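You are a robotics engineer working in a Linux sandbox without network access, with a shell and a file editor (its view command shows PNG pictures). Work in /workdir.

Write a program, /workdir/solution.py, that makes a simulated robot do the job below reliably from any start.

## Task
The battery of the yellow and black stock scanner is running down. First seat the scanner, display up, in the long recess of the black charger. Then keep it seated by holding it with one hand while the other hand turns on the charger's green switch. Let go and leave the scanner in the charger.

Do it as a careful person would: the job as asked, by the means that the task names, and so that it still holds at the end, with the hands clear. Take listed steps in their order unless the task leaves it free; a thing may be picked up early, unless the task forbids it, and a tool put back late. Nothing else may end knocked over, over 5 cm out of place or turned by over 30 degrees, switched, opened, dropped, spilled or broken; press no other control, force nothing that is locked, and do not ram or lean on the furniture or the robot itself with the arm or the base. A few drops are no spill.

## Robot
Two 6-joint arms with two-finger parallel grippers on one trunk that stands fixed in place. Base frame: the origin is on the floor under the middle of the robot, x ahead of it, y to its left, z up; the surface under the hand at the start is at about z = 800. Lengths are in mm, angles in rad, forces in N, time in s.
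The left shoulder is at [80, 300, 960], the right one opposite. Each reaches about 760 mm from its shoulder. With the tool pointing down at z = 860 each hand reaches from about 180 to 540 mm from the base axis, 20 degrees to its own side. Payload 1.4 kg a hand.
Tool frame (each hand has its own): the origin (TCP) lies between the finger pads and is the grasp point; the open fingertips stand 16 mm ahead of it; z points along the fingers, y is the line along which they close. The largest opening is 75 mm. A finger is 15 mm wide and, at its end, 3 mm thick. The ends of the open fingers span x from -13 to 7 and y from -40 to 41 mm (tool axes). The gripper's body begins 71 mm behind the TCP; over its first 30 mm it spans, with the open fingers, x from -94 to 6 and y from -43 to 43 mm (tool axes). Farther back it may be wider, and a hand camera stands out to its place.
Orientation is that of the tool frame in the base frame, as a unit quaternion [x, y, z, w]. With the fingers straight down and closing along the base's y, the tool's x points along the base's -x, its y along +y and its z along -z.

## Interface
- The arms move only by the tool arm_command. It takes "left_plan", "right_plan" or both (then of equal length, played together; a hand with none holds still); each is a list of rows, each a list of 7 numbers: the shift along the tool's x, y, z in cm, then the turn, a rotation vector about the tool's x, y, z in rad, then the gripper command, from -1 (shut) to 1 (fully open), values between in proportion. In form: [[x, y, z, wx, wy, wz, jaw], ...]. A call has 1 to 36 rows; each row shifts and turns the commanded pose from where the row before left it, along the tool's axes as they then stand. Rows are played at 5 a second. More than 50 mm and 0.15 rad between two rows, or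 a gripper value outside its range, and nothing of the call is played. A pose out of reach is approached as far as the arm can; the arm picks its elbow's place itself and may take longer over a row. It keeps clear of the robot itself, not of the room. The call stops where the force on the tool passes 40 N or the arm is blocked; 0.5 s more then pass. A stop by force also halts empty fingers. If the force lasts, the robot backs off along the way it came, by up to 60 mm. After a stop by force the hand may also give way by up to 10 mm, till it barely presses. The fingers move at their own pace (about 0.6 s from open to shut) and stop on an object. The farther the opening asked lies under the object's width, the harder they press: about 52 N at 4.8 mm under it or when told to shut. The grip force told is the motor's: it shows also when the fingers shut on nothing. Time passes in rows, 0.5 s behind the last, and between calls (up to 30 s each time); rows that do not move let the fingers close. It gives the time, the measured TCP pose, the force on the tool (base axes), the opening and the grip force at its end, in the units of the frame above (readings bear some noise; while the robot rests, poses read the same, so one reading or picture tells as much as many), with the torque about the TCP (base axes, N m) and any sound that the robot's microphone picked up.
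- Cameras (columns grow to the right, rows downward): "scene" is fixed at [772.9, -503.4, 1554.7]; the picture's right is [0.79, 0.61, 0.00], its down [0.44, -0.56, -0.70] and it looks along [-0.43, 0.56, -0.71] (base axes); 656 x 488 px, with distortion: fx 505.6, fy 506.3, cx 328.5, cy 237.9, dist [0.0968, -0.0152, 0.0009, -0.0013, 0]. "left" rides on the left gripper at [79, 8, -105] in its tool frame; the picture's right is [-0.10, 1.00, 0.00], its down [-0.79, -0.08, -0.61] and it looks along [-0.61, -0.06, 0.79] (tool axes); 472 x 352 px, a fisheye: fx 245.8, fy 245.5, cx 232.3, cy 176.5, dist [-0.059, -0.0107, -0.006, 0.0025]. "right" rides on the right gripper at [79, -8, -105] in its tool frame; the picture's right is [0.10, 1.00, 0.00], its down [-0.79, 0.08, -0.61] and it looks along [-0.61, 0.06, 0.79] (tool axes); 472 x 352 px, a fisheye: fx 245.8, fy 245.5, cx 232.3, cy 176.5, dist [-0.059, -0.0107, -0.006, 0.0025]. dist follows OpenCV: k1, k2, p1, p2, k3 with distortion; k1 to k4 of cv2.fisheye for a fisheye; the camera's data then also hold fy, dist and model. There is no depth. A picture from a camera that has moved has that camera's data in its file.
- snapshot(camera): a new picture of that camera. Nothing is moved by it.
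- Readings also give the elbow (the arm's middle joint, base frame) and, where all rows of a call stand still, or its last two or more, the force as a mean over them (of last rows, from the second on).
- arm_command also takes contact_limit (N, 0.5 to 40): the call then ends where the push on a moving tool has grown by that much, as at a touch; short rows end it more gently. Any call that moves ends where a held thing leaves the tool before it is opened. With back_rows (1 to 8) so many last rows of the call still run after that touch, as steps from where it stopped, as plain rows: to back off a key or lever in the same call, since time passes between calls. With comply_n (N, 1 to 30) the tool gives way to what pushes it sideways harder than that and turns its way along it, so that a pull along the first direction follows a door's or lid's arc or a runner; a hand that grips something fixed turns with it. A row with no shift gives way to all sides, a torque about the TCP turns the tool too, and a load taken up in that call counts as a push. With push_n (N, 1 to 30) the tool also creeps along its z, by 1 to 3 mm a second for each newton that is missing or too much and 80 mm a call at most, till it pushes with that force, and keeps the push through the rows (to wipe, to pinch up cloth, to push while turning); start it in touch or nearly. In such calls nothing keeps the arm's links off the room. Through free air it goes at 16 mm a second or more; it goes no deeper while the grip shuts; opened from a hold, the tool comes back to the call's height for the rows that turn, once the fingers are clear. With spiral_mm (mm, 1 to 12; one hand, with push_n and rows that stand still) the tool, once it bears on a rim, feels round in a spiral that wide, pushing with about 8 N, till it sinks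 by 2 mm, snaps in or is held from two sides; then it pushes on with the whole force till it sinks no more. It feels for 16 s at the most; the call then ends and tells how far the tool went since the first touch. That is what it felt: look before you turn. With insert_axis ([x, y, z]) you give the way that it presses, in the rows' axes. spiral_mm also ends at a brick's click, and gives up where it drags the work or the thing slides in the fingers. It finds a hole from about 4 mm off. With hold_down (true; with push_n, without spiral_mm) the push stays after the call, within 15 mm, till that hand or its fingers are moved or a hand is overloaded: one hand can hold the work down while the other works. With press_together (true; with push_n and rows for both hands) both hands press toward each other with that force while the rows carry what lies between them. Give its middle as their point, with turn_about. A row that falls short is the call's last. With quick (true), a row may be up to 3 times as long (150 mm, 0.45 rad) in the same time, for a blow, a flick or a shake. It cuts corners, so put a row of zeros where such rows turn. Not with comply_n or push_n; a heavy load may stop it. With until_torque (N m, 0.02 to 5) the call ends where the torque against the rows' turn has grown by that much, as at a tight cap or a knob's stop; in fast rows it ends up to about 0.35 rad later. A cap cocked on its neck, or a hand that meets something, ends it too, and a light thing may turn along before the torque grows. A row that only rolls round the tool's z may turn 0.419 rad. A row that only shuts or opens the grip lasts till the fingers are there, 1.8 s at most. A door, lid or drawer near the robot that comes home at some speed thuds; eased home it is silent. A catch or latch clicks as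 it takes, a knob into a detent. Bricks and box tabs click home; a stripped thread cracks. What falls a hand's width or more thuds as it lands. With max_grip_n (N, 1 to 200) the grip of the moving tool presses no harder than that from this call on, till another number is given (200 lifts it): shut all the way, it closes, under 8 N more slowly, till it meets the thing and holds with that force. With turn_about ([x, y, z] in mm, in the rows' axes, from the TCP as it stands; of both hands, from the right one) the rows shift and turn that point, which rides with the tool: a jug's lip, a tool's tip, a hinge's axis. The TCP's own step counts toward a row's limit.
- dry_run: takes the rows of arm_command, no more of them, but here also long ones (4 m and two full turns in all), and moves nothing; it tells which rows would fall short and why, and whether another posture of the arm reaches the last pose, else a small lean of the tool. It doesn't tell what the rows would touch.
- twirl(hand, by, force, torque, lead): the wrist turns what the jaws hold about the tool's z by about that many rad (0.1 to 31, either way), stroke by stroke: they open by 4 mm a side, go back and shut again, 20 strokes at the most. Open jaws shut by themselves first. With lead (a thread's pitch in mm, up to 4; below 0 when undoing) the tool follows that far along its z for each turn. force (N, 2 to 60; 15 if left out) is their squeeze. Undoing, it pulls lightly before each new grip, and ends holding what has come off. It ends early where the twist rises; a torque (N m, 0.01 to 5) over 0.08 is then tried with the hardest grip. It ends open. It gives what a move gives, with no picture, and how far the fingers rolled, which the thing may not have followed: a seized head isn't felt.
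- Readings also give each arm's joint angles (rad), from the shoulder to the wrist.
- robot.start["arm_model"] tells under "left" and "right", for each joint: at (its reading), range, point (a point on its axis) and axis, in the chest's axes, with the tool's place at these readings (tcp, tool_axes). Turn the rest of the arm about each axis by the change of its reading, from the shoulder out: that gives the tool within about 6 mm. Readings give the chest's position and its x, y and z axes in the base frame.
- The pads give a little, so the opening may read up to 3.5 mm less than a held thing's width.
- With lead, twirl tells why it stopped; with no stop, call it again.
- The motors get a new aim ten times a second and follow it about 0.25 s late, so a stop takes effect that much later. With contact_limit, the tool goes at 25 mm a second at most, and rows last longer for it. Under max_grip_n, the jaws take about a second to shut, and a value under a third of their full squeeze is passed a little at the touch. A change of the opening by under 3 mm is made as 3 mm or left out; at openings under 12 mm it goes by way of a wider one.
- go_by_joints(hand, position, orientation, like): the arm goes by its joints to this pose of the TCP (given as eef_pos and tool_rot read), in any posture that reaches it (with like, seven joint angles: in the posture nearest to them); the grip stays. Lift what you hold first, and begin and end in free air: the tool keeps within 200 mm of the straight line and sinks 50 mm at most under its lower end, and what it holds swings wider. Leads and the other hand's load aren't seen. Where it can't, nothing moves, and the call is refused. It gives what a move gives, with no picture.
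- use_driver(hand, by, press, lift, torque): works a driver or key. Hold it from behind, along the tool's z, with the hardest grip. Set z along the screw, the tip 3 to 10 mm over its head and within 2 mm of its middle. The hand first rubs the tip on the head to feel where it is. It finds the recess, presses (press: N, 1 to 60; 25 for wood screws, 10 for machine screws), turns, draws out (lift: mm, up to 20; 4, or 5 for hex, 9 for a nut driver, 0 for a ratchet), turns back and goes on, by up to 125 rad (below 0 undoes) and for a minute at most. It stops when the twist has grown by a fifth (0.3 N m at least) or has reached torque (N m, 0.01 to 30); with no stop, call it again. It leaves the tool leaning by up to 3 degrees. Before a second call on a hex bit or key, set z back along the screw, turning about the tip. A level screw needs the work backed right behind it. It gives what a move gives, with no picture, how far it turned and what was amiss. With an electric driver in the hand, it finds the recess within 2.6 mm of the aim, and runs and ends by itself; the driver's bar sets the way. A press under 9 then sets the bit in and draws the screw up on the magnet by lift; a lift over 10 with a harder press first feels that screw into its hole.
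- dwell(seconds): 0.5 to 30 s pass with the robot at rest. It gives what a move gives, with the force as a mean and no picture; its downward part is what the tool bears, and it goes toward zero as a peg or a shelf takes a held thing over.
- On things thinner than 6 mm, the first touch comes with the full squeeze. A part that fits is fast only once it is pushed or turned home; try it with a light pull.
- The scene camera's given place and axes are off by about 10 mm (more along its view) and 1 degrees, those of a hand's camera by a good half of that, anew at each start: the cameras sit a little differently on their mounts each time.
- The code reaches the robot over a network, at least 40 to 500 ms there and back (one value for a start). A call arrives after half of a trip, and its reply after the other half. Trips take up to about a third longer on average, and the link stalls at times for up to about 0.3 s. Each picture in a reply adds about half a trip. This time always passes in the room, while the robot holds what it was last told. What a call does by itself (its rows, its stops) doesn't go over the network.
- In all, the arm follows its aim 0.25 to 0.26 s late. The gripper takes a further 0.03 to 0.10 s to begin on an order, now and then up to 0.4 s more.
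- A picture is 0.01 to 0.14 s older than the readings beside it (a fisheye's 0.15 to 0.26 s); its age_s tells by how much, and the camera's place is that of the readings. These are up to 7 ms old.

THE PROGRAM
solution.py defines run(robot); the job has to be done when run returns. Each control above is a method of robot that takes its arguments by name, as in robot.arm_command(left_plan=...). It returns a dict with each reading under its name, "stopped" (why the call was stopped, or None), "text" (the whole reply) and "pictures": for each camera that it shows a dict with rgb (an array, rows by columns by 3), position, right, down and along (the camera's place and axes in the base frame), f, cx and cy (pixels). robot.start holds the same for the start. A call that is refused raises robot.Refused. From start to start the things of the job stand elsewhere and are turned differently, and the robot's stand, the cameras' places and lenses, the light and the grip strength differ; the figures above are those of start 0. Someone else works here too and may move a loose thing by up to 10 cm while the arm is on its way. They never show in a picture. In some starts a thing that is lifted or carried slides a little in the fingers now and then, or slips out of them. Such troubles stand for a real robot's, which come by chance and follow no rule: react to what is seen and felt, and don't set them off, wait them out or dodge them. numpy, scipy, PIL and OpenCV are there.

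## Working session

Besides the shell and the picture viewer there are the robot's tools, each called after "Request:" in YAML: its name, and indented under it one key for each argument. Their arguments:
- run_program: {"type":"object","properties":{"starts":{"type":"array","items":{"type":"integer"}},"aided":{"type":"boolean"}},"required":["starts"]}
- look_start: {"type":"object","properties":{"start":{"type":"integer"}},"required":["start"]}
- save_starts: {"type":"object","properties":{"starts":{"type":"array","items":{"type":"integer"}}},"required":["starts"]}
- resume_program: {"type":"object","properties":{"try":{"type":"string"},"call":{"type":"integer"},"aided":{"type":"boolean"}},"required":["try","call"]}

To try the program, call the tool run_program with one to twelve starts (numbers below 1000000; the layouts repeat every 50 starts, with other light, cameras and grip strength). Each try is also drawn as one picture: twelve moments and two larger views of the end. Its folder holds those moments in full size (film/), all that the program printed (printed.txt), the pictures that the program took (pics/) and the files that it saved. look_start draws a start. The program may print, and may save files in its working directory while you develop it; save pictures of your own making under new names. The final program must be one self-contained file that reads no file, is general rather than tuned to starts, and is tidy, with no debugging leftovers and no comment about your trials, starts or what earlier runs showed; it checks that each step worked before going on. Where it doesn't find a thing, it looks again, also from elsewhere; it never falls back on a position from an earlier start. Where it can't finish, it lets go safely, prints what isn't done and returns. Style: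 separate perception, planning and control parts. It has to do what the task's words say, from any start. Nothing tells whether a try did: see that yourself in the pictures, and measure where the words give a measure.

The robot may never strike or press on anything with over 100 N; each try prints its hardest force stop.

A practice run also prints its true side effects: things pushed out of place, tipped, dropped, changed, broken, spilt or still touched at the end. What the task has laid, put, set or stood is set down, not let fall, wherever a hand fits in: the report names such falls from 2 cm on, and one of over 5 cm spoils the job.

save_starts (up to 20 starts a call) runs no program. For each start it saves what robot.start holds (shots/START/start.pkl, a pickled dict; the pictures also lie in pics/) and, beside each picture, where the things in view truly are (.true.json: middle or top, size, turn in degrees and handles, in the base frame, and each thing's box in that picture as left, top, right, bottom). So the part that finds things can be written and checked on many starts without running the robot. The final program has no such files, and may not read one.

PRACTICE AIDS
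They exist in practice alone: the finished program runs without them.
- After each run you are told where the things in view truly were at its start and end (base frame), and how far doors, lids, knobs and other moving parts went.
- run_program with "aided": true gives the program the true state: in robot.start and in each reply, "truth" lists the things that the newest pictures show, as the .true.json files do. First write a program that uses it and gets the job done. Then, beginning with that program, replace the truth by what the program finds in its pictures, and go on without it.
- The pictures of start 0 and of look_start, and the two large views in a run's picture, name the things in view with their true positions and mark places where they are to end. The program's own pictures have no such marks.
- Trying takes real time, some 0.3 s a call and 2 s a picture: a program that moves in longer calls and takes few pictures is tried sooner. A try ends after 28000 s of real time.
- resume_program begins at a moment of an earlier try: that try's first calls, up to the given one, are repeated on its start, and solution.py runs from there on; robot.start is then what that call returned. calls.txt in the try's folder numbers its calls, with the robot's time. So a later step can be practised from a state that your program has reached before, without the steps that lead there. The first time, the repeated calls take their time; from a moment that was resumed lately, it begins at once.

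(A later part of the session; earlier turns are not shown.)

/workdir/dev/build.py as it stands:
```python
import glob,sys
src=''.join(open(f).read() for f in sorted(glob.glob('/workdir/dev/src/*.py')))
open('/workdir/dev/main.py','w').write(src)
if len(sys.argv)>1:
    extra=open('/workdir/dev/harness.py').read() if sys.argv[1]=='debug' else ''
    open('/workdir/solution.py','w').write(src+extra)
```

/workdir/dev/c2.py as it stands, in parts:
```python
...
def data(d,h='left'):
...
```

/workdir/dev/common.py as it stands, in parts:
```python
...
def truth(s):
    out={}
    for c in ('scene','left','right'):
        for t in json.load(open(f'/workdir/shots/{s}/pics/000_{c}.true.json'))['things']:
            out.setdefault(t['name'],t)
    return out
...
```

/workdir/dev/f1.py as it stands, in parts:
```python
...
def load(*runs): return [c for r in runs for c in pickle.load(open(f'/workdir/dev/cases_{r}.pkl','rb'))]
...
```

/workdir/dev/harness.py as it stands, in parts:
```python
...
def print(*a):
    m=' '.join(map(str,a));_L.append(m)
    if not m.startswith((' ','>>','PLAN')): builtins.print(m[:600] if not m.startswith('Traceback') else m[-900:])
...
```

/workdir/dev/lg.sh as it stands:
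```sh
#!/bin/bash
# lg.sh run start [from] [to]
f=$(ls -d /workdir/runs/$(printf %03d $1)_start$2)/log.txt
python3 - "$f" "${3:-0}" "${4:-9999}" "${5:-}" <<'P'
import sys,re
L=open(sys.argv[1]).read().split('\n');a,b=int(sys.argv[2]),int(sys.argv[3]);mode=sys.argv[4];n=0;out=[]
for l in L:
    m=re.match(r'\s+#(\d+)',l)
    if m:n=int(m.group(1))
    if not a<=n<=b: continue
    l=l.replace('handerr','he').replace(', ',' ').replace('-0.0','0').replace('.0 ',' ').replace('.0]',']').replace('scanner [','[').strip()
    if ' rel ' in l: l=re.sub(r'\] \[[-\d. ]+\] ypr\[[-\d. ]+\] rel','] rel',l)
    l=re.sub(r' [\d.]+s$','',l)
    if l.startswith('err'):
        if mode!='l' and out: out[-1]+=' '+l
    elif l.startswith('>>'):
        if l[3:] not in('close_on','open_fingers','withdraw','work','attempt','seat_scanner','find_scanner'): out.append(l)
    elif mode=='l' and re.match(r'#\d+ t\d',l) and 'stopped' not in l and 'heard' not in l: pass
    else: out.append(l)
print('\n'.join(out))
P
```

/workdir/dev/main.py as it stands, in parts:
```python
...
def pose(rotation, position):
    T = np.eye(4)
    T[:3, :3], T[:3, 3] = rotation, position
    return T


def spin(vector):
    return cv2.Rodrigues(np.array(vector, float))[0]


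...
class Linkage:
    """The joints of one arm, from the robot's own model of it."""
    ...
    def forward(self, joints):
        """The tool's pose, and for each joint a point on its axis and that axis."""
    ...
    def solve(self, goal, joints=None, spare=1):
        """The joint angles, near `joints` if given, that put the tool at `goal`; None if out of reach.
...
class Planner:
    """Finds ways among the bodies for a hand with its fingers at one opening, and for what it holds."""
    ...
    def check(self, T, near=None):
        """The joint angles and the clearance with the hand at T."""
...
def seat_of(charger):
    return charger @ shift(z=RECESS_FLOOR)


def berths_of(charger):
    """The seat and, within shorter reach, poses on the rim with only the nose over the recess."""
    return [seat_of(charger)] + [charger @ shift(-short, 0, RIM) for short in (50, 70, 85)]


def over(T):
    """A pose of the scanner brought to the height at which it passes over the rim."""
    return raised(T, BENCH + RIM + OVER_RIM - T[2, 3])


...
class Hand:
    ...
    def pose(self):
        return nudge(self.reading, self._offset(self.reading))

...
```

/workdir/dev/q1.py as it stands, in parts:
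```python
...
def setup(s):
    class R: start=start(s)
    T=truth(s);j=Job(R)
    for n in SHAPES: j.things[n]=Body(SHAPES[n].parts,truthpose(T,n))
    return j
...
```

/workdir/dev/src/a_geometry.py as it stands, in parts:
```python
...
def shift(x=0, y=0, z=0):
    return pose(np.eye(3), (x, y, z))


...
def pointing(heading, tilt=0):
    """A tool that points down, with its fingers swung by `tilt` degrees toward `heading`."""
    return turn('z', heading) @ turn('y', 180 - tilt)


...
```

```bash
cd /workdir/dev; ./lg.sh 11 0 50 100 | cut -c1-190
```

```text
#50 t109 left 4r  pos[322.2 -8.1 891.2] F[1.3 1.4 -1.7] op63.8 g0.1 q3 2.11 err [0.2 -0.2 0.4 -0.1 -0.2 -0.1]
#51 look left [98/0.87 96/0.80 88/0.68] rel [-223.5 101.2 0] ypr[0.4 0 0] ERR [1.5 -0.8 0] tilt0 he[-2.4 4 -4.7 1.9 1.8 0.1]
#52 t113 left 7r  pos[333.7 -6.3 862.2] F[-1.5 -0.6 1.2] op63.8 g0 q3 2.152 err [-0.3 1.2 0.2 0 -0.5 0.1]
#53 look left [67/0.78 87/0.76 89/0.70] rel [-224 101.9 0] ypr[0.3 0 0] ERR [1 -0.1 0] tilt0 he[-3.4 2.7 -4.5 1.9 1.7 -0.2]
#54 t116 left 8r  pos[347.6 -3.7 823.7] F[-1.6 0.9 1.1] op63.8 g0.1 q3 2.171 err [-2.1 2.9 -2.1 0.7 0.3 0]
#55 t118 left 3r  pos[350.2 -7.9 826.5] F[-1.8 2.6 1.3] op63.8 g0.2 q3 2.164 err [0.5 -1.3 0.5 -0.3 -0.2 -0.2]
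#56 t120 left 3r  pos[350.9 -8.2 826.1] F[-2.1 2.7 1.6] op35.6 g52 q3 2.164
>> lift
#57 t122 left 8r  pos[351.7 -8.5 852] F[0.1 0.4 -4.4] op35.6 g51.6 q3 2.138 err [0.8 -0.3 -0.1 -0.5 -0.3 0.1]
#58 look left charger [50/0.78 89/0.79] [634.4 -106.2 800] ypr[-0.5 0 0] he[-3.1 3 -5.8 1.7 1.9 -0.1]
#59 look right [191/0.77 38/0.81 51/0.86] rel [-223.7 99.6 25.7] ypr[0 0 -1.1] ERR [0.3 -1.1 0.7] tilt0 he[-5.6 -6.5 0.9 -0.9 -1.1 -1.4]
>> insert
>> hover
#60 t127 left 12r  pos[360.9 -109.4 875.6] F[-0.9 3.8 -1.8] op35.6 g52.2 q3 1.58 err [-1.1 -0.9 1 -0.3 0 -0.1]
#61 look left charger [48/0.96 37/0.84] [634.4 -106.2 800] ypr[-0.5 0 0] he[-4.1 4 -6.4 1.8 2 -0.3]
#62 look right [185/0.74 35/0.74 79/0.91] rel [-213.5 0.3 47.9] ypr[0.3 -0.3 -0.1] ERR [-0.6 -0.6 0.9] tilt1 he[-6.8 -6.6 3.2 -1.3 -1 -1.6]
>> hover
#63 t136 left 23r  pos[574.8 -112 878.3] F[-5.7 5.3 -2.2] op35.6 g51.8 q3 0.396 err [-1.2 -0.7 -0.7 0 0 0.3]
#64 look left charger [184/0.64 0/0.00] [634.4 -106.2 800] ypr[-0.5 0 0] he[-3.6 -2.7 -8.9 1.4 1.9 -0.6]
#65 look right [120/0.76 0/0.00 59/0.87] rel [-5 -6.3 47.2] ypr[-0.2 0.4 -0.1] ERR [0.1 -0.3 0.2] tilt1 he[-7.7 -6.7 2.4 -1 -1.1 -1.7]
#66 t139 left 4r  pos[577.6 -104.7 866.8] F[8.2 -10.4 -2.2] op35.6 g51.8 q3 0.496 err [-2.1 1.2 -8.8 0.7 0.8 -0.2]
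#67 t141 left 3r  pos[581.2 -107.4 891.8] F[-0.2 0.5 -1.8] op35.6 g51.5 q3 0.438 err [1.5 -1.5 16 -1 -0.9 0.3]
#68 t142 left 4r  pos[578.3 -105.4 858.5] F[3.8 -4 -3.6] op35.6 g51.9 q3 0.524 err [-1.4 0.5 -17.1 0.8 0.6 -0.2]
#69 t144 left 4r  pos[580.5 -106.4 888] F[-4.9 5.5 -1.7] op35.6 g51.8 q3 0.429 err [0.8 -0.5 12.3 -0.6 -0.2 0]
#70 look left charger [190/0.67 0/0.00] [634.4 -106.2 800] ypr[-0.5 0 0] he[-3.1 -2.8 -8.9 1.3 2 -0.4]
#71 look right [155/0.80 0/0.00 56/0.67] rel [1.8 -0.9 57.1] ypr[0.2 -1.1 -0.7] ERR [0.5 0.3 -1] tilt0 he[-7.8 -5.2 3.9 -1.6 -1 -1.8]
#72 t147 left 4r  pos[577.9 -105.6 872.8] F[-5.9 5.1 -2.5] op35.6 g52 q3 0.368 err [-1.2 0 -4.2 0.2 0.6 -0.1]
#73 t149 left 3r  pos[579.6 -104.9 871.8] F[3 -2.2 -2.4] op35.6 g52.2 q3 0.37 err [0.5 0.7 -5.2 0.1 0.4 0]
#74 t150 left 3r  pos[578.1 -104.4 870.4] F[8 -8.1 -5.7] op35.6 g51.4 q3 0.407 err [-1 1.2 -6.6 0.5 0.4 0]
#75 t152 left 3r  pos[579.5 -106.5 880.5] F[1.3 -0.9 -1.7] op35.6 g52.2 q3 0.38 err [0.4 -0.9 3.4 -0.1 -0.3 0]
#76 look left charger [164/0.61 0/0.00] [634.4 -106.2 800] ypr[-0.5 0 0] he[-4.2 -1.2 -9.4 1.5 1.9 -0.5]
#77 look right [131/0.80 0/0.00 56/0.82] rel [0.2 0.8 49.1] ypr[-0.2 -0.1 0] ERR [0.2 -0.2 0.1] tilt0 he[-7.8 -6.2 3.1 -1.3 -1.1 -1.8]
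#78 t157 left 11r  pos[527 -102.6 868.9] F[5.1 -5.4 -2.8] op35.6 g52.1 q3 1.009 err [-2.2 4.7 -5.9 0.3 0.2 0]
#79 t159 left 3r  pos[529.8 -107.7 882.8] F[-4.4 5 -3.1] op35.6 g51.4 q3 0.962 err [0.6 -0.4 7.8 -0.6 -0.6 0]
#80 t160 left 3r  pos[529.7 -107.6 882.4] F[-3.8 5.3 -2.4] op35.6 g51.9 q3 0.946 err [0.5 -0.3 7.4 -0.4 -0.3 0]
#81 t162 left 3r  pos[529.1 -107.5 877] F[-0.1 -0.9 -0.9] op35.6 g51.9 q3 0.953 err [-0.1 -0.2 2 -0.1 -0.2 0.2]
#82 look left charger [144/0.71 0/0.00] [634.4 -106.2 800] ypr[-0.5 0 0] he[-1.9 1.2 -8.2 2 1.8 -0.5]
#83 look right [131/0.76 0/0.00 79/0.89] rel [-46.8 0.5 47.5] ypr[0 -0.4 0.2] ERR [0.1 -0.6 0.5] tilt0 he[-7.5 -6.5 3.9 -1.5 -1 -1.7]
#84 t167 left 10r  pos[576 -109 875.3] F[-7.3 6.6 -1.5] op35.6 g52.3 q3 0.401 err [-0.1 -0.7 -1.1 0.2 -0.4 0.1]
#85 look left charger [189/0.65 0/0.00] [634.4 -106.2 800] ypr[-0.5 0 0] he[-3.5 -2.8 -8.3 1.3 1.8 -0.4]
#86 look right [124/0.78 0/0.00 56/0.82] rel [-3.3 -2.9 44.8] ypr[0.3 -0.1 -0.1] ERR [0.7 0.1 -0.2] tilt0 he[-7.6 -6.9 3 -1.1 -1 -1.7]
>> set_down
#87 t172 left 8r  pos[580.3 -107.3 856.2] F[3.7 -5.1 -0.6] op35.6 g52.2 q3 0.513 err [1 -1.5 0.5 -0.4 -0.4 0.4]
#88 t174 left 5r  pos[578.9 -106.4 855.7] F[0 -1.4 0.8] op35.6 g52.4 q3 0.538 err [-0.4 -0.6 0 -0.2 0.3 -0.4]
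>> press_home
#89 look left charger [152/0.60 0/0.00] [634.4 -106.2 800] ypr[-0.5 0 0] he[-1.8 -2.6 -7.6 1.7 1.3 -1.2]
#90 look right [117/0.80 2/1.00 47/0.84] rel [0.8 -2.9 26] ypr[-1.1 -0.3 -0.3] ERR [0.7 -1.8 1] tilt0 he[-7.5 -6.8 3.3 -1.2 -1 -1.7]
#91 t177 left 3r  pos[579.9 -106.4 856.9] F[4.2 -4.3 -0.1] op35.6 g52.6 q3 0.494 err [1 0 1.2 0.2 0 0.1]
#92 t178 left 3r  pos[580.1 -106.2 856.6] F[4 -2.6 0.2] op48.6 g0 q3 0.49
#93 look right [114/0.80 4/1.00 46/0.85] rel [2.5 0.3 24.5] ypr[-1.7 -0.9 -0.2] ERR [1.2 0.3 -0.5] tilt0 he[-7.6 -6.7 3.4 -1.2 -1 -1.8]
#94 t181 left 3r  pos[580.1 -106.8 856.7] F[2.7 -2.9 0.1] op35.6 g51.8 q3 0.482
#95 t183 left 4r  pos[579.2 -106.3 856.6] F[-5.6 5.4 0.5] op35.6 g51.9 q3 0.438 err [-0.9 0.5 -0.1 0.2 0.6 0]
>> switch_on
#96 look left charger [152/0.59 0/0.00] [634.4 -106.2 800] ypr[-0.5 0 0] he[-2.6 -1.4 -6.5 1.8 1.1 -1.3]
#97 look right [118/0.80 2/1.00 45/0.82] rel [1 -1.4 26.2] ypr[-1.3 -0.2 -0.1] ERR [-0.1 -1.4 0.2] tilt1 he[-7.7 -6.5 3.5 -1.2 -1 -1.8]
>> push_lever
#98 t187 right 3r  pos[548 -266.1 966] F[-1.8 1.6 -0.6] op0 g35.5 q3 0.712
#99 t194 right 31r  pos[529 -181.9 872.1] F[4.1 -1 -1.3] op0 g35.4 q3 1.778 err [0.3 -1.1 -0.3 -0.2 -0.1 -0.2]
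#100 look right charger [130/0.62 0/0.00] [634.4 -106.2 800] ypr[-0.5 0 0] he[-9.7 -6.1 3.4 -0.6 -1 -2]
```

```bash
cd /workdir/dev; cat c3.py; cat common.py; python3 - <<'P'
import pickle,glob
L=pickle.load(open('/workdir/runs/011_start0/log.pkl','rb'))
print(L[66][1]);print(L[66][2]['text'])
print(L[0][2]['arm_model']['left'])
P
```

```text
from c2 import *
runs=[(a.split(':')[0],a.split(':')[1],int(a.split(':')[2])) for a in sys.argv[1:]]
for r,h,last in runs:
    D=[e for e in data('/workdir/runs/'+r,h) if e['n']<last]
    for held in(False,True):
        o=[]
        for j in range(6):
            s=''
            for sg in(1,-1):
                y=np.array([e['lag'][j] for e in D if e['held']==held and sg*e['dq'][j]>0.008])*1000
                s+=f'{np.median(y):4.0f}±{1.5*np.median(abs(y-np.median(y))):<2.0f}' if len(y) else '       '
            o.append(s)
        print(r[4:],h[0],'H' if held else ' ','|'.join(o))
import json,pickle,glob,numpy as np,cv2
def truth(s):
    out={}
    for c in ('scene','left','right'):
        for t in json.load(open(f'/workdir/shots/{s}/pics/000_{c}.true.json'))['things']:
            out.setdefault(t['name'],t)
    return out
def start(s): return pickle.load(open(f'/workdir/shots/{s}/start.pkl','rb'))
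def montage(ims,n,path,scale=1):
    ims=[cv2.resize(i,None,fx=scale,fy=scale,interpolation=cv2.INTER_AREA if scale<1 else cv2.INTER_CUBIC) if scale!=1 else i for i in ims]
    h=max(i.shape[0] for i in ims); w=max(i.shape[1] for i in ims)
    r=(len(ims)+n-1)//n
    M=np.zeros((h*r,w*n,3),np.uint8)
    for k,i in enumerate(ims):
        M[k//n*h:k//n*h+i.shape[0],k%n*w:k%n*w+i.shape[1]]=i
    cv2.imwrite(path,M[:,:,::-1])
def label(im,t):
    im=np.ascontiguousarray(im).copy(); cv2.putText(im,str(t),(4,20),0,0.7,(255,0,255),2); return im
def project(cam,P):
    P=np.atleast_2d(np.asarray(P,float))-np.asarray(cam['position'])
    R=np.array([cam['right'],cam['down'],cam['along']])
    q=P@R.T
    d=np.asarray(cam['dist'])
    if cam['model']=='fisheye':
        r=np.hypot(q[:,0],q[:,1]); th=np.arctan2(r,q[:,2])
        td=th*(1+d[0]*th**2+d[1]*th**4+d[2]*th**6+d[3]*th**8)
        x=q[:,0]/np.maximum(r,1e-9)*td;y=q[:,1]/np.maximum(r,1e-9)*td
    else:
        a=q[:,0]/q[:,2];b=q[:,1]/q[:,2];r2=a*a+b*b
        k=1+d[0]*r2+d[1]*r2**2+d[4]*r2**3
        x=a*k+2*d[2]*a*b+d[3]*(r2+2*a*a);y=b*k+d[2]*(r2+2*b*b)+2*d[3]*a*b
    return np.stack([cam['f']*x+cam['cx'],cam['fy']*y+cam['cy']],1)
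def crop(cam,P,r,z):
    u=project(cam,P)[0]
    M=np.array([[z,0,-z*(u[0]-r)],[0,z,-z*(u[1]-r)]])
    return cv2.warpAffine(cam['rgb'],M,(int(2*r*z),int(2*r*z)),flags=cv2.INTER_CUBIC)
{'left_plan': [[-0.7299467114706886, 0.23105072141459287, -0.16615734709529092, 0.002933460607593158, -0.01238549824143479, -0.007609306851054206, -1.0], [-0.04960442201984279, 0.30930750701681686, 0.2682907771455921, -0.0020835916624146206, -0.003939733966888796, -0.0005671365912097935, -1.0], [0.0, 2.842170943040401e-15, -6.7501559897209515e-15, 6.3560731221553636e-18, 1.4344443518183489e-18, 2.5008483989922298e-18, -1.0], [0.0, 2.842170943040401e-15, -6.7501559897209515e-15, 6.3560731221553636e-18, 1.4344443518183489e-18, 2.5008483989922298e-18, -1.0]]}
t: 139.2
left_eef_pos: [577.6, -104.7, 866.8]
left_tool_rot: [-0.004, 0.896, -0.014, 0.444]
left_ft_force: [8.2, -10.4, -2.2]
left_mean force: [9.74, -10.38, -3.2]
left_ft_torque: [0.02, 0.16, -0.01]
left_opening: 35.6
left_grasp_force: 51.8
left_joint angles: [0.771, 1.258, 0.0, 0.496, 0.618, 2.142, 0.545]
left_elbow: [253.8, 111.0, 1041.1]
right_eef_pos: [548.2, -266.0, 966.1]
right_tool_rot: [-0.576, 0.757, 0.187, 0.246]
right_ft_force: [-1.8, 0.8, -0.5]
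right_mean force: [0.07, -0.29, -0.54]
right_ft_torque: [-0.02, -0.03, -0.02]
right_opening: 75.0
right_grasp_force: 0.1
right_joint angles: [-0.054, 0.843, 0.0, 0.712, 1.433, 0.958, -1.309]
right_elbow: [277.1, -312.1, 1136.0]
left joints allow a turn about the tool's z of: [0.0, -1.396]
chest position: [0.0, -0.1, 959.8]
chest axes: [[1.0, 0.0, 0.0], [0.0, 1.0, 0.0], [0.0, 0.0, 1.0]]
{'at': [0.00017, 0.13893, 0.0, 2.0642, 0.93375, 1.56364, -0.00384], 'range': [[-2.58309, 3.01942], [-1.53589, 2.05949], [0.0, 0.0], [0.03491, 3.05433], [-1.53589, 1.53589], [0.03491, 3.10669], [-2.05949, 2.05949]], 'point': [[60.0, 300.0, -40.9], [80.0, 300.0, 0.0], [80.0, 300.0, 0.0], [116.6, 300.0, 261.5], [349.7, 299.9, 165.1], [389.5, 299.9, 91.3], [350.2, 299.7, 55.8]], 'axis': [[0.0, 0.0, -1.0], [0.0003, 1.0, 0.0], [0.0, 0.0, 0.0], [0.0003, 1.0, 0.0], [0.0003, 1.0, 0.0], [1.0, -0.0003, 0.0048], [-0.0048, 0.0071, 1.0]], 'slides': [False, False, False, False, False, False, False], 'tcp': [306.8, 298.9, -75.4], 'tool_axes': [[-1.0, 0.0041, -0.0048], [0.0041, 1.0, -0.0071], [0.0048, -0.0071, -1.0]]}
```

```bash
cd /workdir/dev; cat c2.py; cat > c5.py <<'P'
import sys,pickle,numpy as np
from main import *
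np.set_printoptions(linewidth=200,suppress=True,precision=1)
run,h,a,b=sys.argv[1],sys.argv[2],int(sys.argv[3]),int(sys.argv[4])
L=pickle.load(open(f'/workdir/runs/{run}/log.pkl','rb'))
S=L[0][2];lk=Linkage(S,h)
rd=lambda r:pose(Rotation.from_quat(r[h+'_tool_rot']).as_matrix(),r[h+'_eef_pos'])
aim=rd(S);q=np.array(S[h+'_joint angles'])[lk.JOINTS];qa0=q
for n,(name,k,r) in enumerate(L):
    if name!='arm_command' or h+'_plan' not in k: continue
    for row in k[h+'_plan']:
        aim=aim@pose(spin(row[3:6]),np.array(row[:3])*10)
    q1=np.array(r[h+'_joint angles'])[lk.JOINTS]
    qm=lk.solve(rd(r),q1,0);qa=lk.solve(aim,qm,0)
    if r['stopped']: aim=rd(r)
    if a<=n<=b and qa is not None:
        T,p,ax=lk.forward(q1);F=np.array(r.get(h+'_mean force',r[h+'_ft_force']));M=np.array(r[h+'_ft_torque'])*1000
        tau=(np.cross(ax,T[:3,3]-p)@F+ax@M)/1000
        print(n,f'q3 {q1[2]:.2f} daim',(1000*(qa-qa0)).round(),'dq',(1000*(q1-q)).round(),'lag',(1000*(qa-qm)).round(),'ik-q',(1000*(qm-q1)).round(),'tau',tau[:4].round(2))
    q=q1;qa0=qa if qa is not None else qa0
P
python3 build.py; python3 c5.py 011_start0 left 54 96
```

```text
import sys,glob,pickle
from main import *
def rd(r,h): return pose(Rotation.from_quat(r[h+'_tool_rot']).as_matrix(),r[h+'_eef_pos'])
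def data(d,h='left'):
    log=pickle.load(open(d+'/log.pkl','rb'));L=Linkage(log[0][2],h);L.low-=1;L.high+=1
    cmd=rd(log[0][2],h);q0=np.array(log[0][2][h+'_joint angles'])[L.JOINTS];q0=L.solve(cmd,q0);qc0=q0;out=[]
    for n,(name,k,r) in enumerate(log):
        if name=='arm_command' and h+'_plan' in k:
            for row in k[h+'_plan']: cmd=cmd@pose(spin(row[3:6]),np.array(row[:3])*10)
            if r['stopped']: cmd=rd(r,h)
            qr=np.array(r[h+'_joint angles'])[L.JOINTS]
            q=L.solve(rd(r,h),qr);qc=L.solve(cmd,qr)
            if q is None or qc is None: continue
            out.append(dict(n=n,q=q,qr=qr,dq=q-q0,dc=qc-qc0,lag=qc-q,held=r[h+'_grasp_force']>45 and r[h+'_opening']>20,F=np.r_[r[h+'_ft_force'],r[h+'_ft_torque']],rows=len(k[h+'_plan']),L=L));q0=q;qc0=qc
    return out
if __name__=='__main__':
    D=data(f'/workdir/runs/{int(sys.argv[1]):03d}_start{sys.argv[2]}')
    i=lambda v:' '.join(f'{x:5.0f}' for x in v*1000)
    for e in D:
        if int(sys.argv[3])<=e['n']<=int(sys.argv[4]):
            T,p,a=e['L'].forward(e['q']);tau=np.cross(a,T[:3,3]-p)@e['F'][:3]/1000+a@e['F'][3:]
            print(f"{e['n']:3d} {'H' if e['held'] else ' '} dq {i(e['dq'])} | lag {i(e['lag'])} | tau {' '.join(f'{x:5.2f}' for x in tau)}")
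54 q3 2.17 daim [ -41.  120.   20. -165.  -28.  -42.] dq [ -40.  119.   19. -147.  -28.  -42.] lag [ -2.   7.   4. -15.  -8.  -5.] ik-q [0. 0. 0. 0. 0. 0.] tau [ 0.1 -0.6  0.1  0.2]
55 q3 2.16 daim [ -2.   0. -12.  -9.  -2.  -0.] dq [  0.   2.  -7. -16.  -1.   0.] lag [-3.  7. -3. -8. -6. -2.] ik-q [-1. -2.  2. -1. -2. -3.] tau [-0.1  0.   0.9  0.6]
56 q3 2.16 daim [ 0.  0. -0.  0. -0.  0.] dq [-5.  0.  0. -3. -9. -9.] lag [ 1.  5. -1. -6.  1.  4.] ik-q [0. 0. 0. 0. 0. 0.] tau [-0.3 -0.   0.7  0.4]
57 q3 2.14 daim [   3. -101.  -38.   74.   26.    0.] dq [  0. -70. -26.  89.   2.   5.] lag [  5. -25. -14. -20.  27.   2.] ik-q [-1. -0.  1. -1. -1. -3.] tau [-0.1  2.2  1.7  0.6]
60 q3 1.58 daim [ 101.  292. -563.  388.   72.  117.] dq [ 103.  271. -558.  377.   59.  108.] lag [  4.  -4. -17. -12.  40.   9.] ik-q [-2. -1. -1.  2. -2.  0.] tau [-1.1  1.4  2.3  1.3]
63 q3 0.40 daim [ -343.   640. -1171.   287.  -230.  -358.] dq [ -339.   654. -1184.   310.  -208.  -345.] lag [ -2. -17.  -5. -34.  14.  -5.] ik-q [ 0. -1.  1.  1.  2.  1.] tau [-0.5  2.2  2.3  2. ]
66 q3 0.50 daim [-11. -51.  93. -65.  -1. -11.] dq [-11. -30. 100. -64.  -1. -12.] lag [ -2. -36. -16. -33.  18.  -2.] ik-q [-0. -3.  5. -1. -2. -1.] tau [ 1.4  0.8 -1.1 -2.1]
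67 q3 0.44 daim [ -0.  -5. -16.  10.  10.   8.] dq [  0. -12. -58.  31.   3.   7.] lag [ -2. -32.  30. -57.  21.  -4.] ik-q [0. 1. 1. 2. 2. 2.] tau [-0.2  1.3  1.   0.6]
68 q3 0.52 daim [ -0.  16.  47. -31. -10.  -8.] dq [  0.  16.  86. -63.  -2.  -9.] lag [ -3. -29. -12. -19.  13.  -0.] ik-q [ 1. -3.  4. -3.  2. -1.] tau [ 0.7  0.7 -0.4 -1. ]
69 q3 0.43 daim [ -1. -14. -43.  37.  -1.   8.] dq [ -1.  -5. -95.  75.  -3.   7.] lag [ -2. -41.  47. -65.  18.  -0.] ik-q [-1. -0. -2.  3. -0. -0.] tau [-0.4  2.   2.2  1.9]
72 q3 0.37 daim [ -2.  54. -51.  37. -10.   1.] dq [ -2.  50. -61.  46. -11.   3.] lag [ -3. -32.  46. -66.  18.  -0.] ik-q [ 0. -5.  8. -4. -0. -1.] tau [-0.1  1.9  1.8  1.5]
73 q3 0.37 daim [ -0. -20.  14. -13.  10.  -6.] dq [-2.  2.  2. -9.  2. -1.] lag [ -1. -56.  63. -73.  28.  -5.] ik-q [-0. -3.  4. -0. -2. -2.] tau [ 0.4  1.   0.1 -0.6]
74 q3 0.41 daim [  5. -16.  17.  -8.   5.   1.] dq [  2. -16.  37. -17.   4.  -4.] lag [  2. -55.  40. -62.  27.  -3.] ik-q [ 0. -4.  6. -2. -1.  1.] tau [0.  2.  1.4 0.8]
75 q3 0.38 daim [ -0.   4. -23.  10.  -5.   5.] dq [  2.  -3. -27.  12.   3.   0.] lag [ -0. -52.  50. -66.  18.   3.] ik-q [0. 0. 0. 0. 0. 0.] tau [0.1 1.8 1.1 0.5]
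78 q3 1.01 daim [  67. -292.  580. -254.   54.   63.] dq [  63. -304.  629. -279.   44.   61.] lag [  4. -38.  -1. -36.  30.   7.] ik-q [-1. -2.  3. -5. -2. -2.] tau [ 1.   0.9 -1.2 -1.4]
79 q3 0.96 daim [  2.  20. -55.  34.   1.   4.] dq [  1.   0. -47.  26.   0.   4.] lag [  4. -19.  -8. -32.  30.   7.] ik-q [ 1. -2.  2. -2. -1. -2.] tau [-1.2  2.3  2.8  1.9]
80 q3 0.95 daim [ 0. 15. -5.  5. -2. -1.] dq [  2.   7. -16.  16.   0.   0.] lag [  5. -10.   1. -42.  29.   6.] ik-q [-1. -2.  4. -3. -2. -1.] tau [-1.   1.6  2.1  1.5]
81 q3 0.95 daim [  0.   9.  15. -10.   2.  -3.] dq [ 0.  7.  7. -7.  3.  0.] lag [  3.  -9.  12. -46.  27.   1.] ik-q [ 0. -1.  1. -1. -0.  1.] tau [ 0.  -0.2 -0.1  0. ]
84 q3 0.40 daim [ -65.  283. -564.  248.  -53.  -48.] dq [ -58.  290. -552.  233.  -36.  -48.] lag [ -3. -12.  -7. -28.  10.   2.] ik-q [ 0. -5.  8. -4. -1. -2.] tau [-0.8  2.4  2.7  2.5]
87 q3 0.51 daim [  -9.  -43.  142. -118.  -11.  -14.] dq [  -7.  -18.  112. -104.   -6.   -5.] lag [ -5. -41.  28. -44.   4.  -7.] ik-q [-0. -1.  4. -3.  1. -1.] tau [ 0.8  0.4 -0.5 -0.8]
88 q3 0.54 daim [ -2.   9.  37.  40. -28.  -8.] dq [ -3. -12.  25.  -9. -17. -10.] lag [ -4. -16.  37.   4.  -9.  -5.] ik-q [ 0. -4.  6. -2.  2. -1.] tau [ 0.5 -0.4 -0.4 -0.4]
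91 q3 0.49 daim [  2.  10. -34.  -8.  13.   3.] dq [  0.  19. -44.  30.   3.  -2.] lag [ -1. -24.  44. -28.   2.  -1.] ik-q [-0. -5.  9. -7.  2.  0.] tau [-0.   0.9  1.   0.9]
92 q3 0.49 daim [ 0. -2.  4. -2.  0.  0.] dq [ 0.  0. -4.  1.  0.  0.] lag [ -1. -37.  70. -45.   2.  -2.] ik-q [-1.  5. -8.  7.  2.  1.] tau [ 0.4 -0.4 -0.7 -0.8]
94 q3 0.48 daim [-0. -0.  0. -0. -0.  0.] dq [ 0.  6. -8.  4. -1. -2.] lag [ -1. -37.  70. -43.   5.   2.] ik-q [-1. -1. -0.  1. -0. -1.] tau [ 0.2 -0.2 -0.2 -0.1]
95 q3 0.44 daim [ -0.  45. -52.  75. -21.  -3.] dq [ -2.  19. -44.  37.  -6.   2.] lag [ -0.  -8.  56.  -1. -10.  -3.] ik-q [ 0. -4.  6. -3.  0.  0.] tau [-0.6  0.5  1.2  1.5]
```

```bash
cd /workdir/dev; cat q3.py; cat q1.py; python3 - <<'P'
from common import *
import collections
d=collections.defaultdict(list)
for s in range(50):
    t=truth(s);c=t['scanner cradle']['top'];d[(round(c[0]/5)*5,round(c[1]/5)*5)].append(s)
for k in sorted(d): print(k,d[k])
P
```

```text
from q1 import *
for s in (10,0,7):
    j=setup(s);L=j.left;C=j.things['charger'].T;print('charger',C[:2,3])
    for pe in (3,0,-3,-6):
        L.error=np.r_[0,0,0,np.radians([0,pe,0])]
        P=Planner(L,[j.things['charger']],35,spare=0);P2=Planner(L,[j.things['charger']],47,spare=0)
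        def f(B,x,t,z=21):
            q,c=P.check(B@shift(x,0,z)@pointing(0,t));q2,_=P.check(raised(B,20)@shift(x,0,z)@pointing(0,t))
            return '   -   ' if q is None or q2 is None else f'{min(q[2],q2[2]):.2f}/{c:<2.0f}'
        o='seat '+' '.join(f(seat_of(C),-62,t) for t in (51,55,59,63,67,71))
        for short,dip in ((45,5.5),(70,7),(90,8)): o+=f' |{short} '+f(seat_of(C)@shift(73-short)@turn('y',dip)@shift(-73),-62,51)
        print(pe,o)
j=setup(10);L=j.left;P=Planner(L,[],64,spare=0)
print([(t,round(P.check(shift(400,100,821)@pointing(0,t))[1])) for t in (44,48,51,54,57,60)])
from common import *
from vis import *
from main import *
import main,time,sys
main.true_mount=lambda *a:np.eye(4)
def put(h,T):
    q=h.linkage.solve(h.reading_at(T));R=h.reading_at(T);j=np.zeros(7);j[Linkage.JOINTS]=q
    h.readings.update({h.name+'_eef_pos':R[:3,3],h.name+'_tool_rot':Rotation.from_matrix(R[:3,:3]).as_quat(),h.name+'_joint angles':j})
def _p(T): return f'{T[:3,3].round().tolist()} {Rotation.from_matrix(T[:3,:3]).as_euler("ZYX",degrees=True).round().tolist()}'
def setup(s):
    class R: start=start(s)
    T=truth(s);j=Job(R)
    for n in SHAPES: j.things[n]=Body(SHAPES[n].parts,truthpose(T,n))
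    return j
if __name__=='__main__':
  for s in (map(int,sys.argv[1:]) if sys.argv[1:] else range(50)):
    j=setup(s);L=j.left;pl=j.planner(L);a=L.pose;b=shift(-20,-40,60)@a
    c=[min(pl.clearances(line(x,y))) for x,y in((a,b),(b,j.VANTAGES[0]),(j.VANTAGES[0],j.VANTAGES[1]))]
    put(L,j.VANTAGES[1]);j.right.go=lambda way,*a,**k:put(j.right,way[-1]);j.watch();t=time.time()
    try:
        m=plan_move(L,j.right.bodies(),j.things);o=f'grip {_p(m.grip@turn("y",180))} op{m.opening} way{len(m.way_there)} goal '+('seat' if not m.places else _p(inv(j.things["charger"].T)@m.places[0]))
    except Trouble as e: o=str(e)
    print(s,round(pl.check(a)[1]),np.round(c),'sc',_p(j.things['scanner'].T)[:-10],o,round(time.time()-t,1))
(640, -100) [0, 13, 15, 16, 18, 26, 49]
(640, -50) [33, 38, 40]
(640, 0) [2, 4, 9, 11, 12, 22, 24, 28, 29, 31, 34, 42, 45, 46, 47, 48]
(640, 50) [3, 8, 19, 21, 37, 39, 43]
(690, -50) [10, 14, 17, 30, 35]
(690, 0) [7, 20, 23, 25, 32]
(690, 50) [1, 5, 6, 27, 36, 41, 44]
```

```bash
cd /workdir/dev; cat > q4.py <<'P'
from q1 import *
for s in (0,33,2,3,10,7,1):
    j=setup(s);L=j.left;C=j.things['charger'].T;print('charger',C[:2,3])
    for pe in (0,):
        L.error=np.r_[0,0,0,np.radians([0,pe,0])]
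        P=Planner(L,[j.things['charger']],35,spare=0)
        def f(B,x,t,z=21):
            q,c=P.check(B@shift(x,0,z)@pointing(0,t));q2,_=P.check(over(B)@shift(x,0,z)@pointing(0,t))
            return '   -   ' if q is None or q2 is None else f'{min(q[2],q2[2]):.2f}/{c:<2.0f}'
        for x in(-45,-62): print(x,'seat '+' '.join(f'{t}:'+f(seat_of(C),x,t) for t in (25,38,44,48,53,57,60,63,66)))
        print('perch',' '.join(f(B,-62,t) for B in berths_of(C)[1:] for t in(44,53)))
P
python3 q4.py
```

```text
charger [ 638. -100.]
-45 seat 25:   -    38:   -    44:   -    48:   -    53:   -    57:0.49/6  60:0.70/7  63:0.82/6  66:0.92/-1
-62 seat 25:   -    38:   -    44:   -    48:   -    53:0.47/6  57:0.74/6  60:0.86/7  63:0.96/6  66:1.04/-1
perch 0.58/13 0.98/11 0.80/23 1.10/22 0.91/34 1.18/33
charger [638. -50.]
-45 seat 25:   -    38:   -    44:   -    48:0.62/5  53:0.88/6  57:1.02/6  60:1.11/7  63:1.18/6  66:1.25/-1
-62 seat 25:   -    38:   -    44:0.60/5  48:0.82/5  53:1.01/6  57:1.13/6  60:1.21/7  63:1.28/6  66:1.34/-1
perch 1.07/13 1.32/11 1.19/23 1.41/22 1.27/34 1.47/33
charger [638.   0.]
-45 seat 25:   -    38:0.51/4  44:0.88/5  48:1.04/5  53:1.20/6  57:1.30/6  60:1.37/7  63:1.43/6  66:1.49/-1
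-62 seat 25:   -    38:0.77/4  44:1.03/5  48:1.16/5  53:1.30/6  57:1.40/6  60:1.46/7  63:1.52/6  66:1.57/-1
perch 1.35/13 1.56/11 1.45/23 1.64/22 1.52/34 1.70/33
charger [638.  50.]
-45 seat 25:   -    38:0.93/4  44:1.16/5  48:1.28/5  53:1.41/6  57:1.50/6  60:1.56/7  63:1.62/6  66:1.67/-1
-62 seat 25:   -    38:1.08/4  44:1.27/5  48:1.38/5  53:1.51/6  57:1.59/6  60:1.65/7  63:1.70/6  66:1.75/-1
perch 1.56/13 1.75/11 1.65/23 1.83/22 1.72/34 1.89/33
charger [688. -50.]
-45 seat 25:   -    38:   -    44:   -    48:   -    53:   -    57:0.40/6  60:0.64/7  63:0.79/6  66:0.89/-1
-62 seat 25:   -    38:   -    44:   -    48:   -    53:0.41/6  57:0.72/6  60:0.84/7  63:0.95/6  66:1.04/-1
perch 0.60/13 1.02/11 0.84/23 1.15/22 0.96/34 1.24/33
charger [688.   0.]
-45 seat 25:   -    38:   -    44:   -    48:0.33/5  53:0.76/6  57:0.93/6  60:1.03/7  63:1.12/6  66:1.19/-1
-62 seat 25:   -    38:   -    44:0.29/5  48:0.71/5  53:0.95/6  57:1.08/6  60:1.16/7  63:1.24/6  66:1.30/-1
perch 1.03/13 1.30/11 1.17/23 1.41/22 1.27/34 1.49/33
charger [688.  50.]
-45 seat 25:   -    38:   -    44:0.65/5  48:0.88/5  53:1.07/6  57:1.19/6  60:1.27/7  63:1.34/6  66:1.40/-1
-62 seat 25:   -    38:0.46/4  44:0.87/5  48:1.04/5  53:1.20/6  57:1.31/6  60:1.38/7  63:1.44/6  66:1.50/-1
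perch 1.27/13 1.51/11 1.40/23 1.61/22 1.48/34 1.68/33
```

```bash
cd /workdir/dev; cat > c6.py <<'P'
from c2 import *
for d in sorted(glob.glob('/workdir/runs/01[01]_start*')+glob.glob('/workdir/runs/009_start*')):
  for h in('left',):
    D=[e for e in data(d,h) if e['q'][2]>0.75]
    for j in(1,2,3):
      o=''
      for held in(False,True):
        for lo,hi in((0,400),(400,500),(500,900)):
            def reach(e): return norm((e['L'].forward(e['q'])[0][:3,3]-e['L'].points[0])[:2])
            s=''
            for sg in(1,-1):
                y=np.array([e['lag'][j] for e in D if e['held']==held and sg*e['dq'][j]>0.006 and lo<reach(e)<=hi])*1000
                s+=f'{np.median(y):4.0f}({len(y):2d})' if len(y) else '        '
            o+=s+'|'
      print(d[-10:],j,o)
P
python3 c6.py
```

```text
09_start10 1           -6( 2)|                |                |                |                |                |
09_start10 2           -7( 2)|                |                |                |                |                |
09_start10 3    6( 1) -13( 1)|                |                |                |                |                |
009_start2 1    6( 4)  -7( 3)|  10( 4) -10( 2)|  16(25) 103(19)|         -29( 2)|  -0( 3) -28( 3)|   4(26)  -8(15)|
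009_start2 2    8( 4)  -8( 4)|   3( 4)  -5( 2)|-282(50)-298(13)|         -11( 2)|  -6( 2) -16( 4)|-311(21)-216(39)|
009_start2 3    6( 3)  -4( 4)|   0( 1)   1( 6)| 316(20) 250(43)|   5( 1)        | -12( 4)  -6( 5)| 126(38) 235(29)|
009_start7 1   20( 5)  -1( 7)|  14(16)  -4( 6)|  58( 7)  73( 5)|                |  -3( 3) -20( 9)|  93( 5)  20( 5)|
009_start7 2  -53( 6) -74( 6)|   1(17) -12(14)|-133( 9)-174( 4)|                |  -7( 4) -19(10)|-137( 9)-143( 9)|
009_start7 3   57( 7)  44( 5)|   3(11)  -0(20)| 165( 8) 138(12)|                |   7(10)   0( 6)| 143( 9)  81(10)|
010_start0 1    8( 4)  -8( 3)|                |                |         -18( 1)|  -3( 2)        |                |
010_start0 2    3( 4) -14( 3)|                |                |         -13( 1)|  17( 2)  -4( 1)|                |
010_start0 3   10( 2)   2( 5)|                |                |   3( 1)        |  -1( 1)  -8( 2)|                |
10_start10 1    9( 1)  -8( 2)|                |                |                |                |                |
10_start10 2           -7( 3)|                |                |                |                |                |
10_start10 3    6( 2)  -8( 1)|                |                |                |                |                |
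010_start2 1   11( 4)  -9( 5)|  12( 3) -11( 2)|  18( 3) -14( 4)|         -25( 1)|   1( 2) -18( 2)|  -2( 3)        |
010_start2 2    5( 6) -11( 4)|  -1( 3)  -8( 2)|  -0( 5) -12( 2)|          -5( 1)| -12( 2) -21( 3)| -13( 4) -19( 1)|
010_start2 3    4( 4)  -1( 6)|   5( 1)  -3( 4)|   3( 3) -11( 4)|  -1( 1)        | -16( 3)   6( 2)| -27( 1) -31( 3)|
011_start0 1    5( 9) -10( 5)|   7( 2) -19( 2)|                |   2( 1) -21( 2)|  -3( 2) -25( 1)|  -9( 3) -38( 1)|
011_start0 2    3( 8)  -8( 6)|   4( 3)   3( 2)|                |         -10( 2)|   1( 1)  -9( 2)|  -1( 1)  -8( 3)|
011_start0 3    3( 6)   1( 9)|   0( 2) -10( 4)|                |   4( 2)        | -13( 2)  -5( 1)| -32( 3) -36( 1)|
11_start10 1   10( 6) -12( 3)|   9( 4)  -7( 2)|  16( 8) -18( 4)|         -21( 1)|         -26( 1)|  -1( 8) -36( 4)|
11_start10 2    3( 4) -10( 5)|   1( 2)  -6( 4)|   1( 5) -10( 8)|          -8( 1)|         -18( 1)|  -6( 7) -16(11)|
11_start10 3    5( 5)  -6( 4)|  -2( 3)  -6( 4)|  10( 9)  -3( 6)|   8( 1)  -6( 1)| -39( 1)        | -31(10) -44( 8)|
011_start7 1    5( 1)  -2( 3)|  11(10)  -6( 4)|         -10( 1)|                |  11( 1) -23( 6)|   7( 4)        |
011_start7 2   -1( 2)  -7( 2)|   4(10)  -6( 8)|  -7( 1)        |                |  -1( 6) -13( 3)|  -3( 4) -12( 2)|
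011_start7 3    5( 3)  -3( 1)|   1( 8)  -0(10)|  19( 1)        |                |   9( 4)  -7( 6)| -17( 4) -50( 4)|
```

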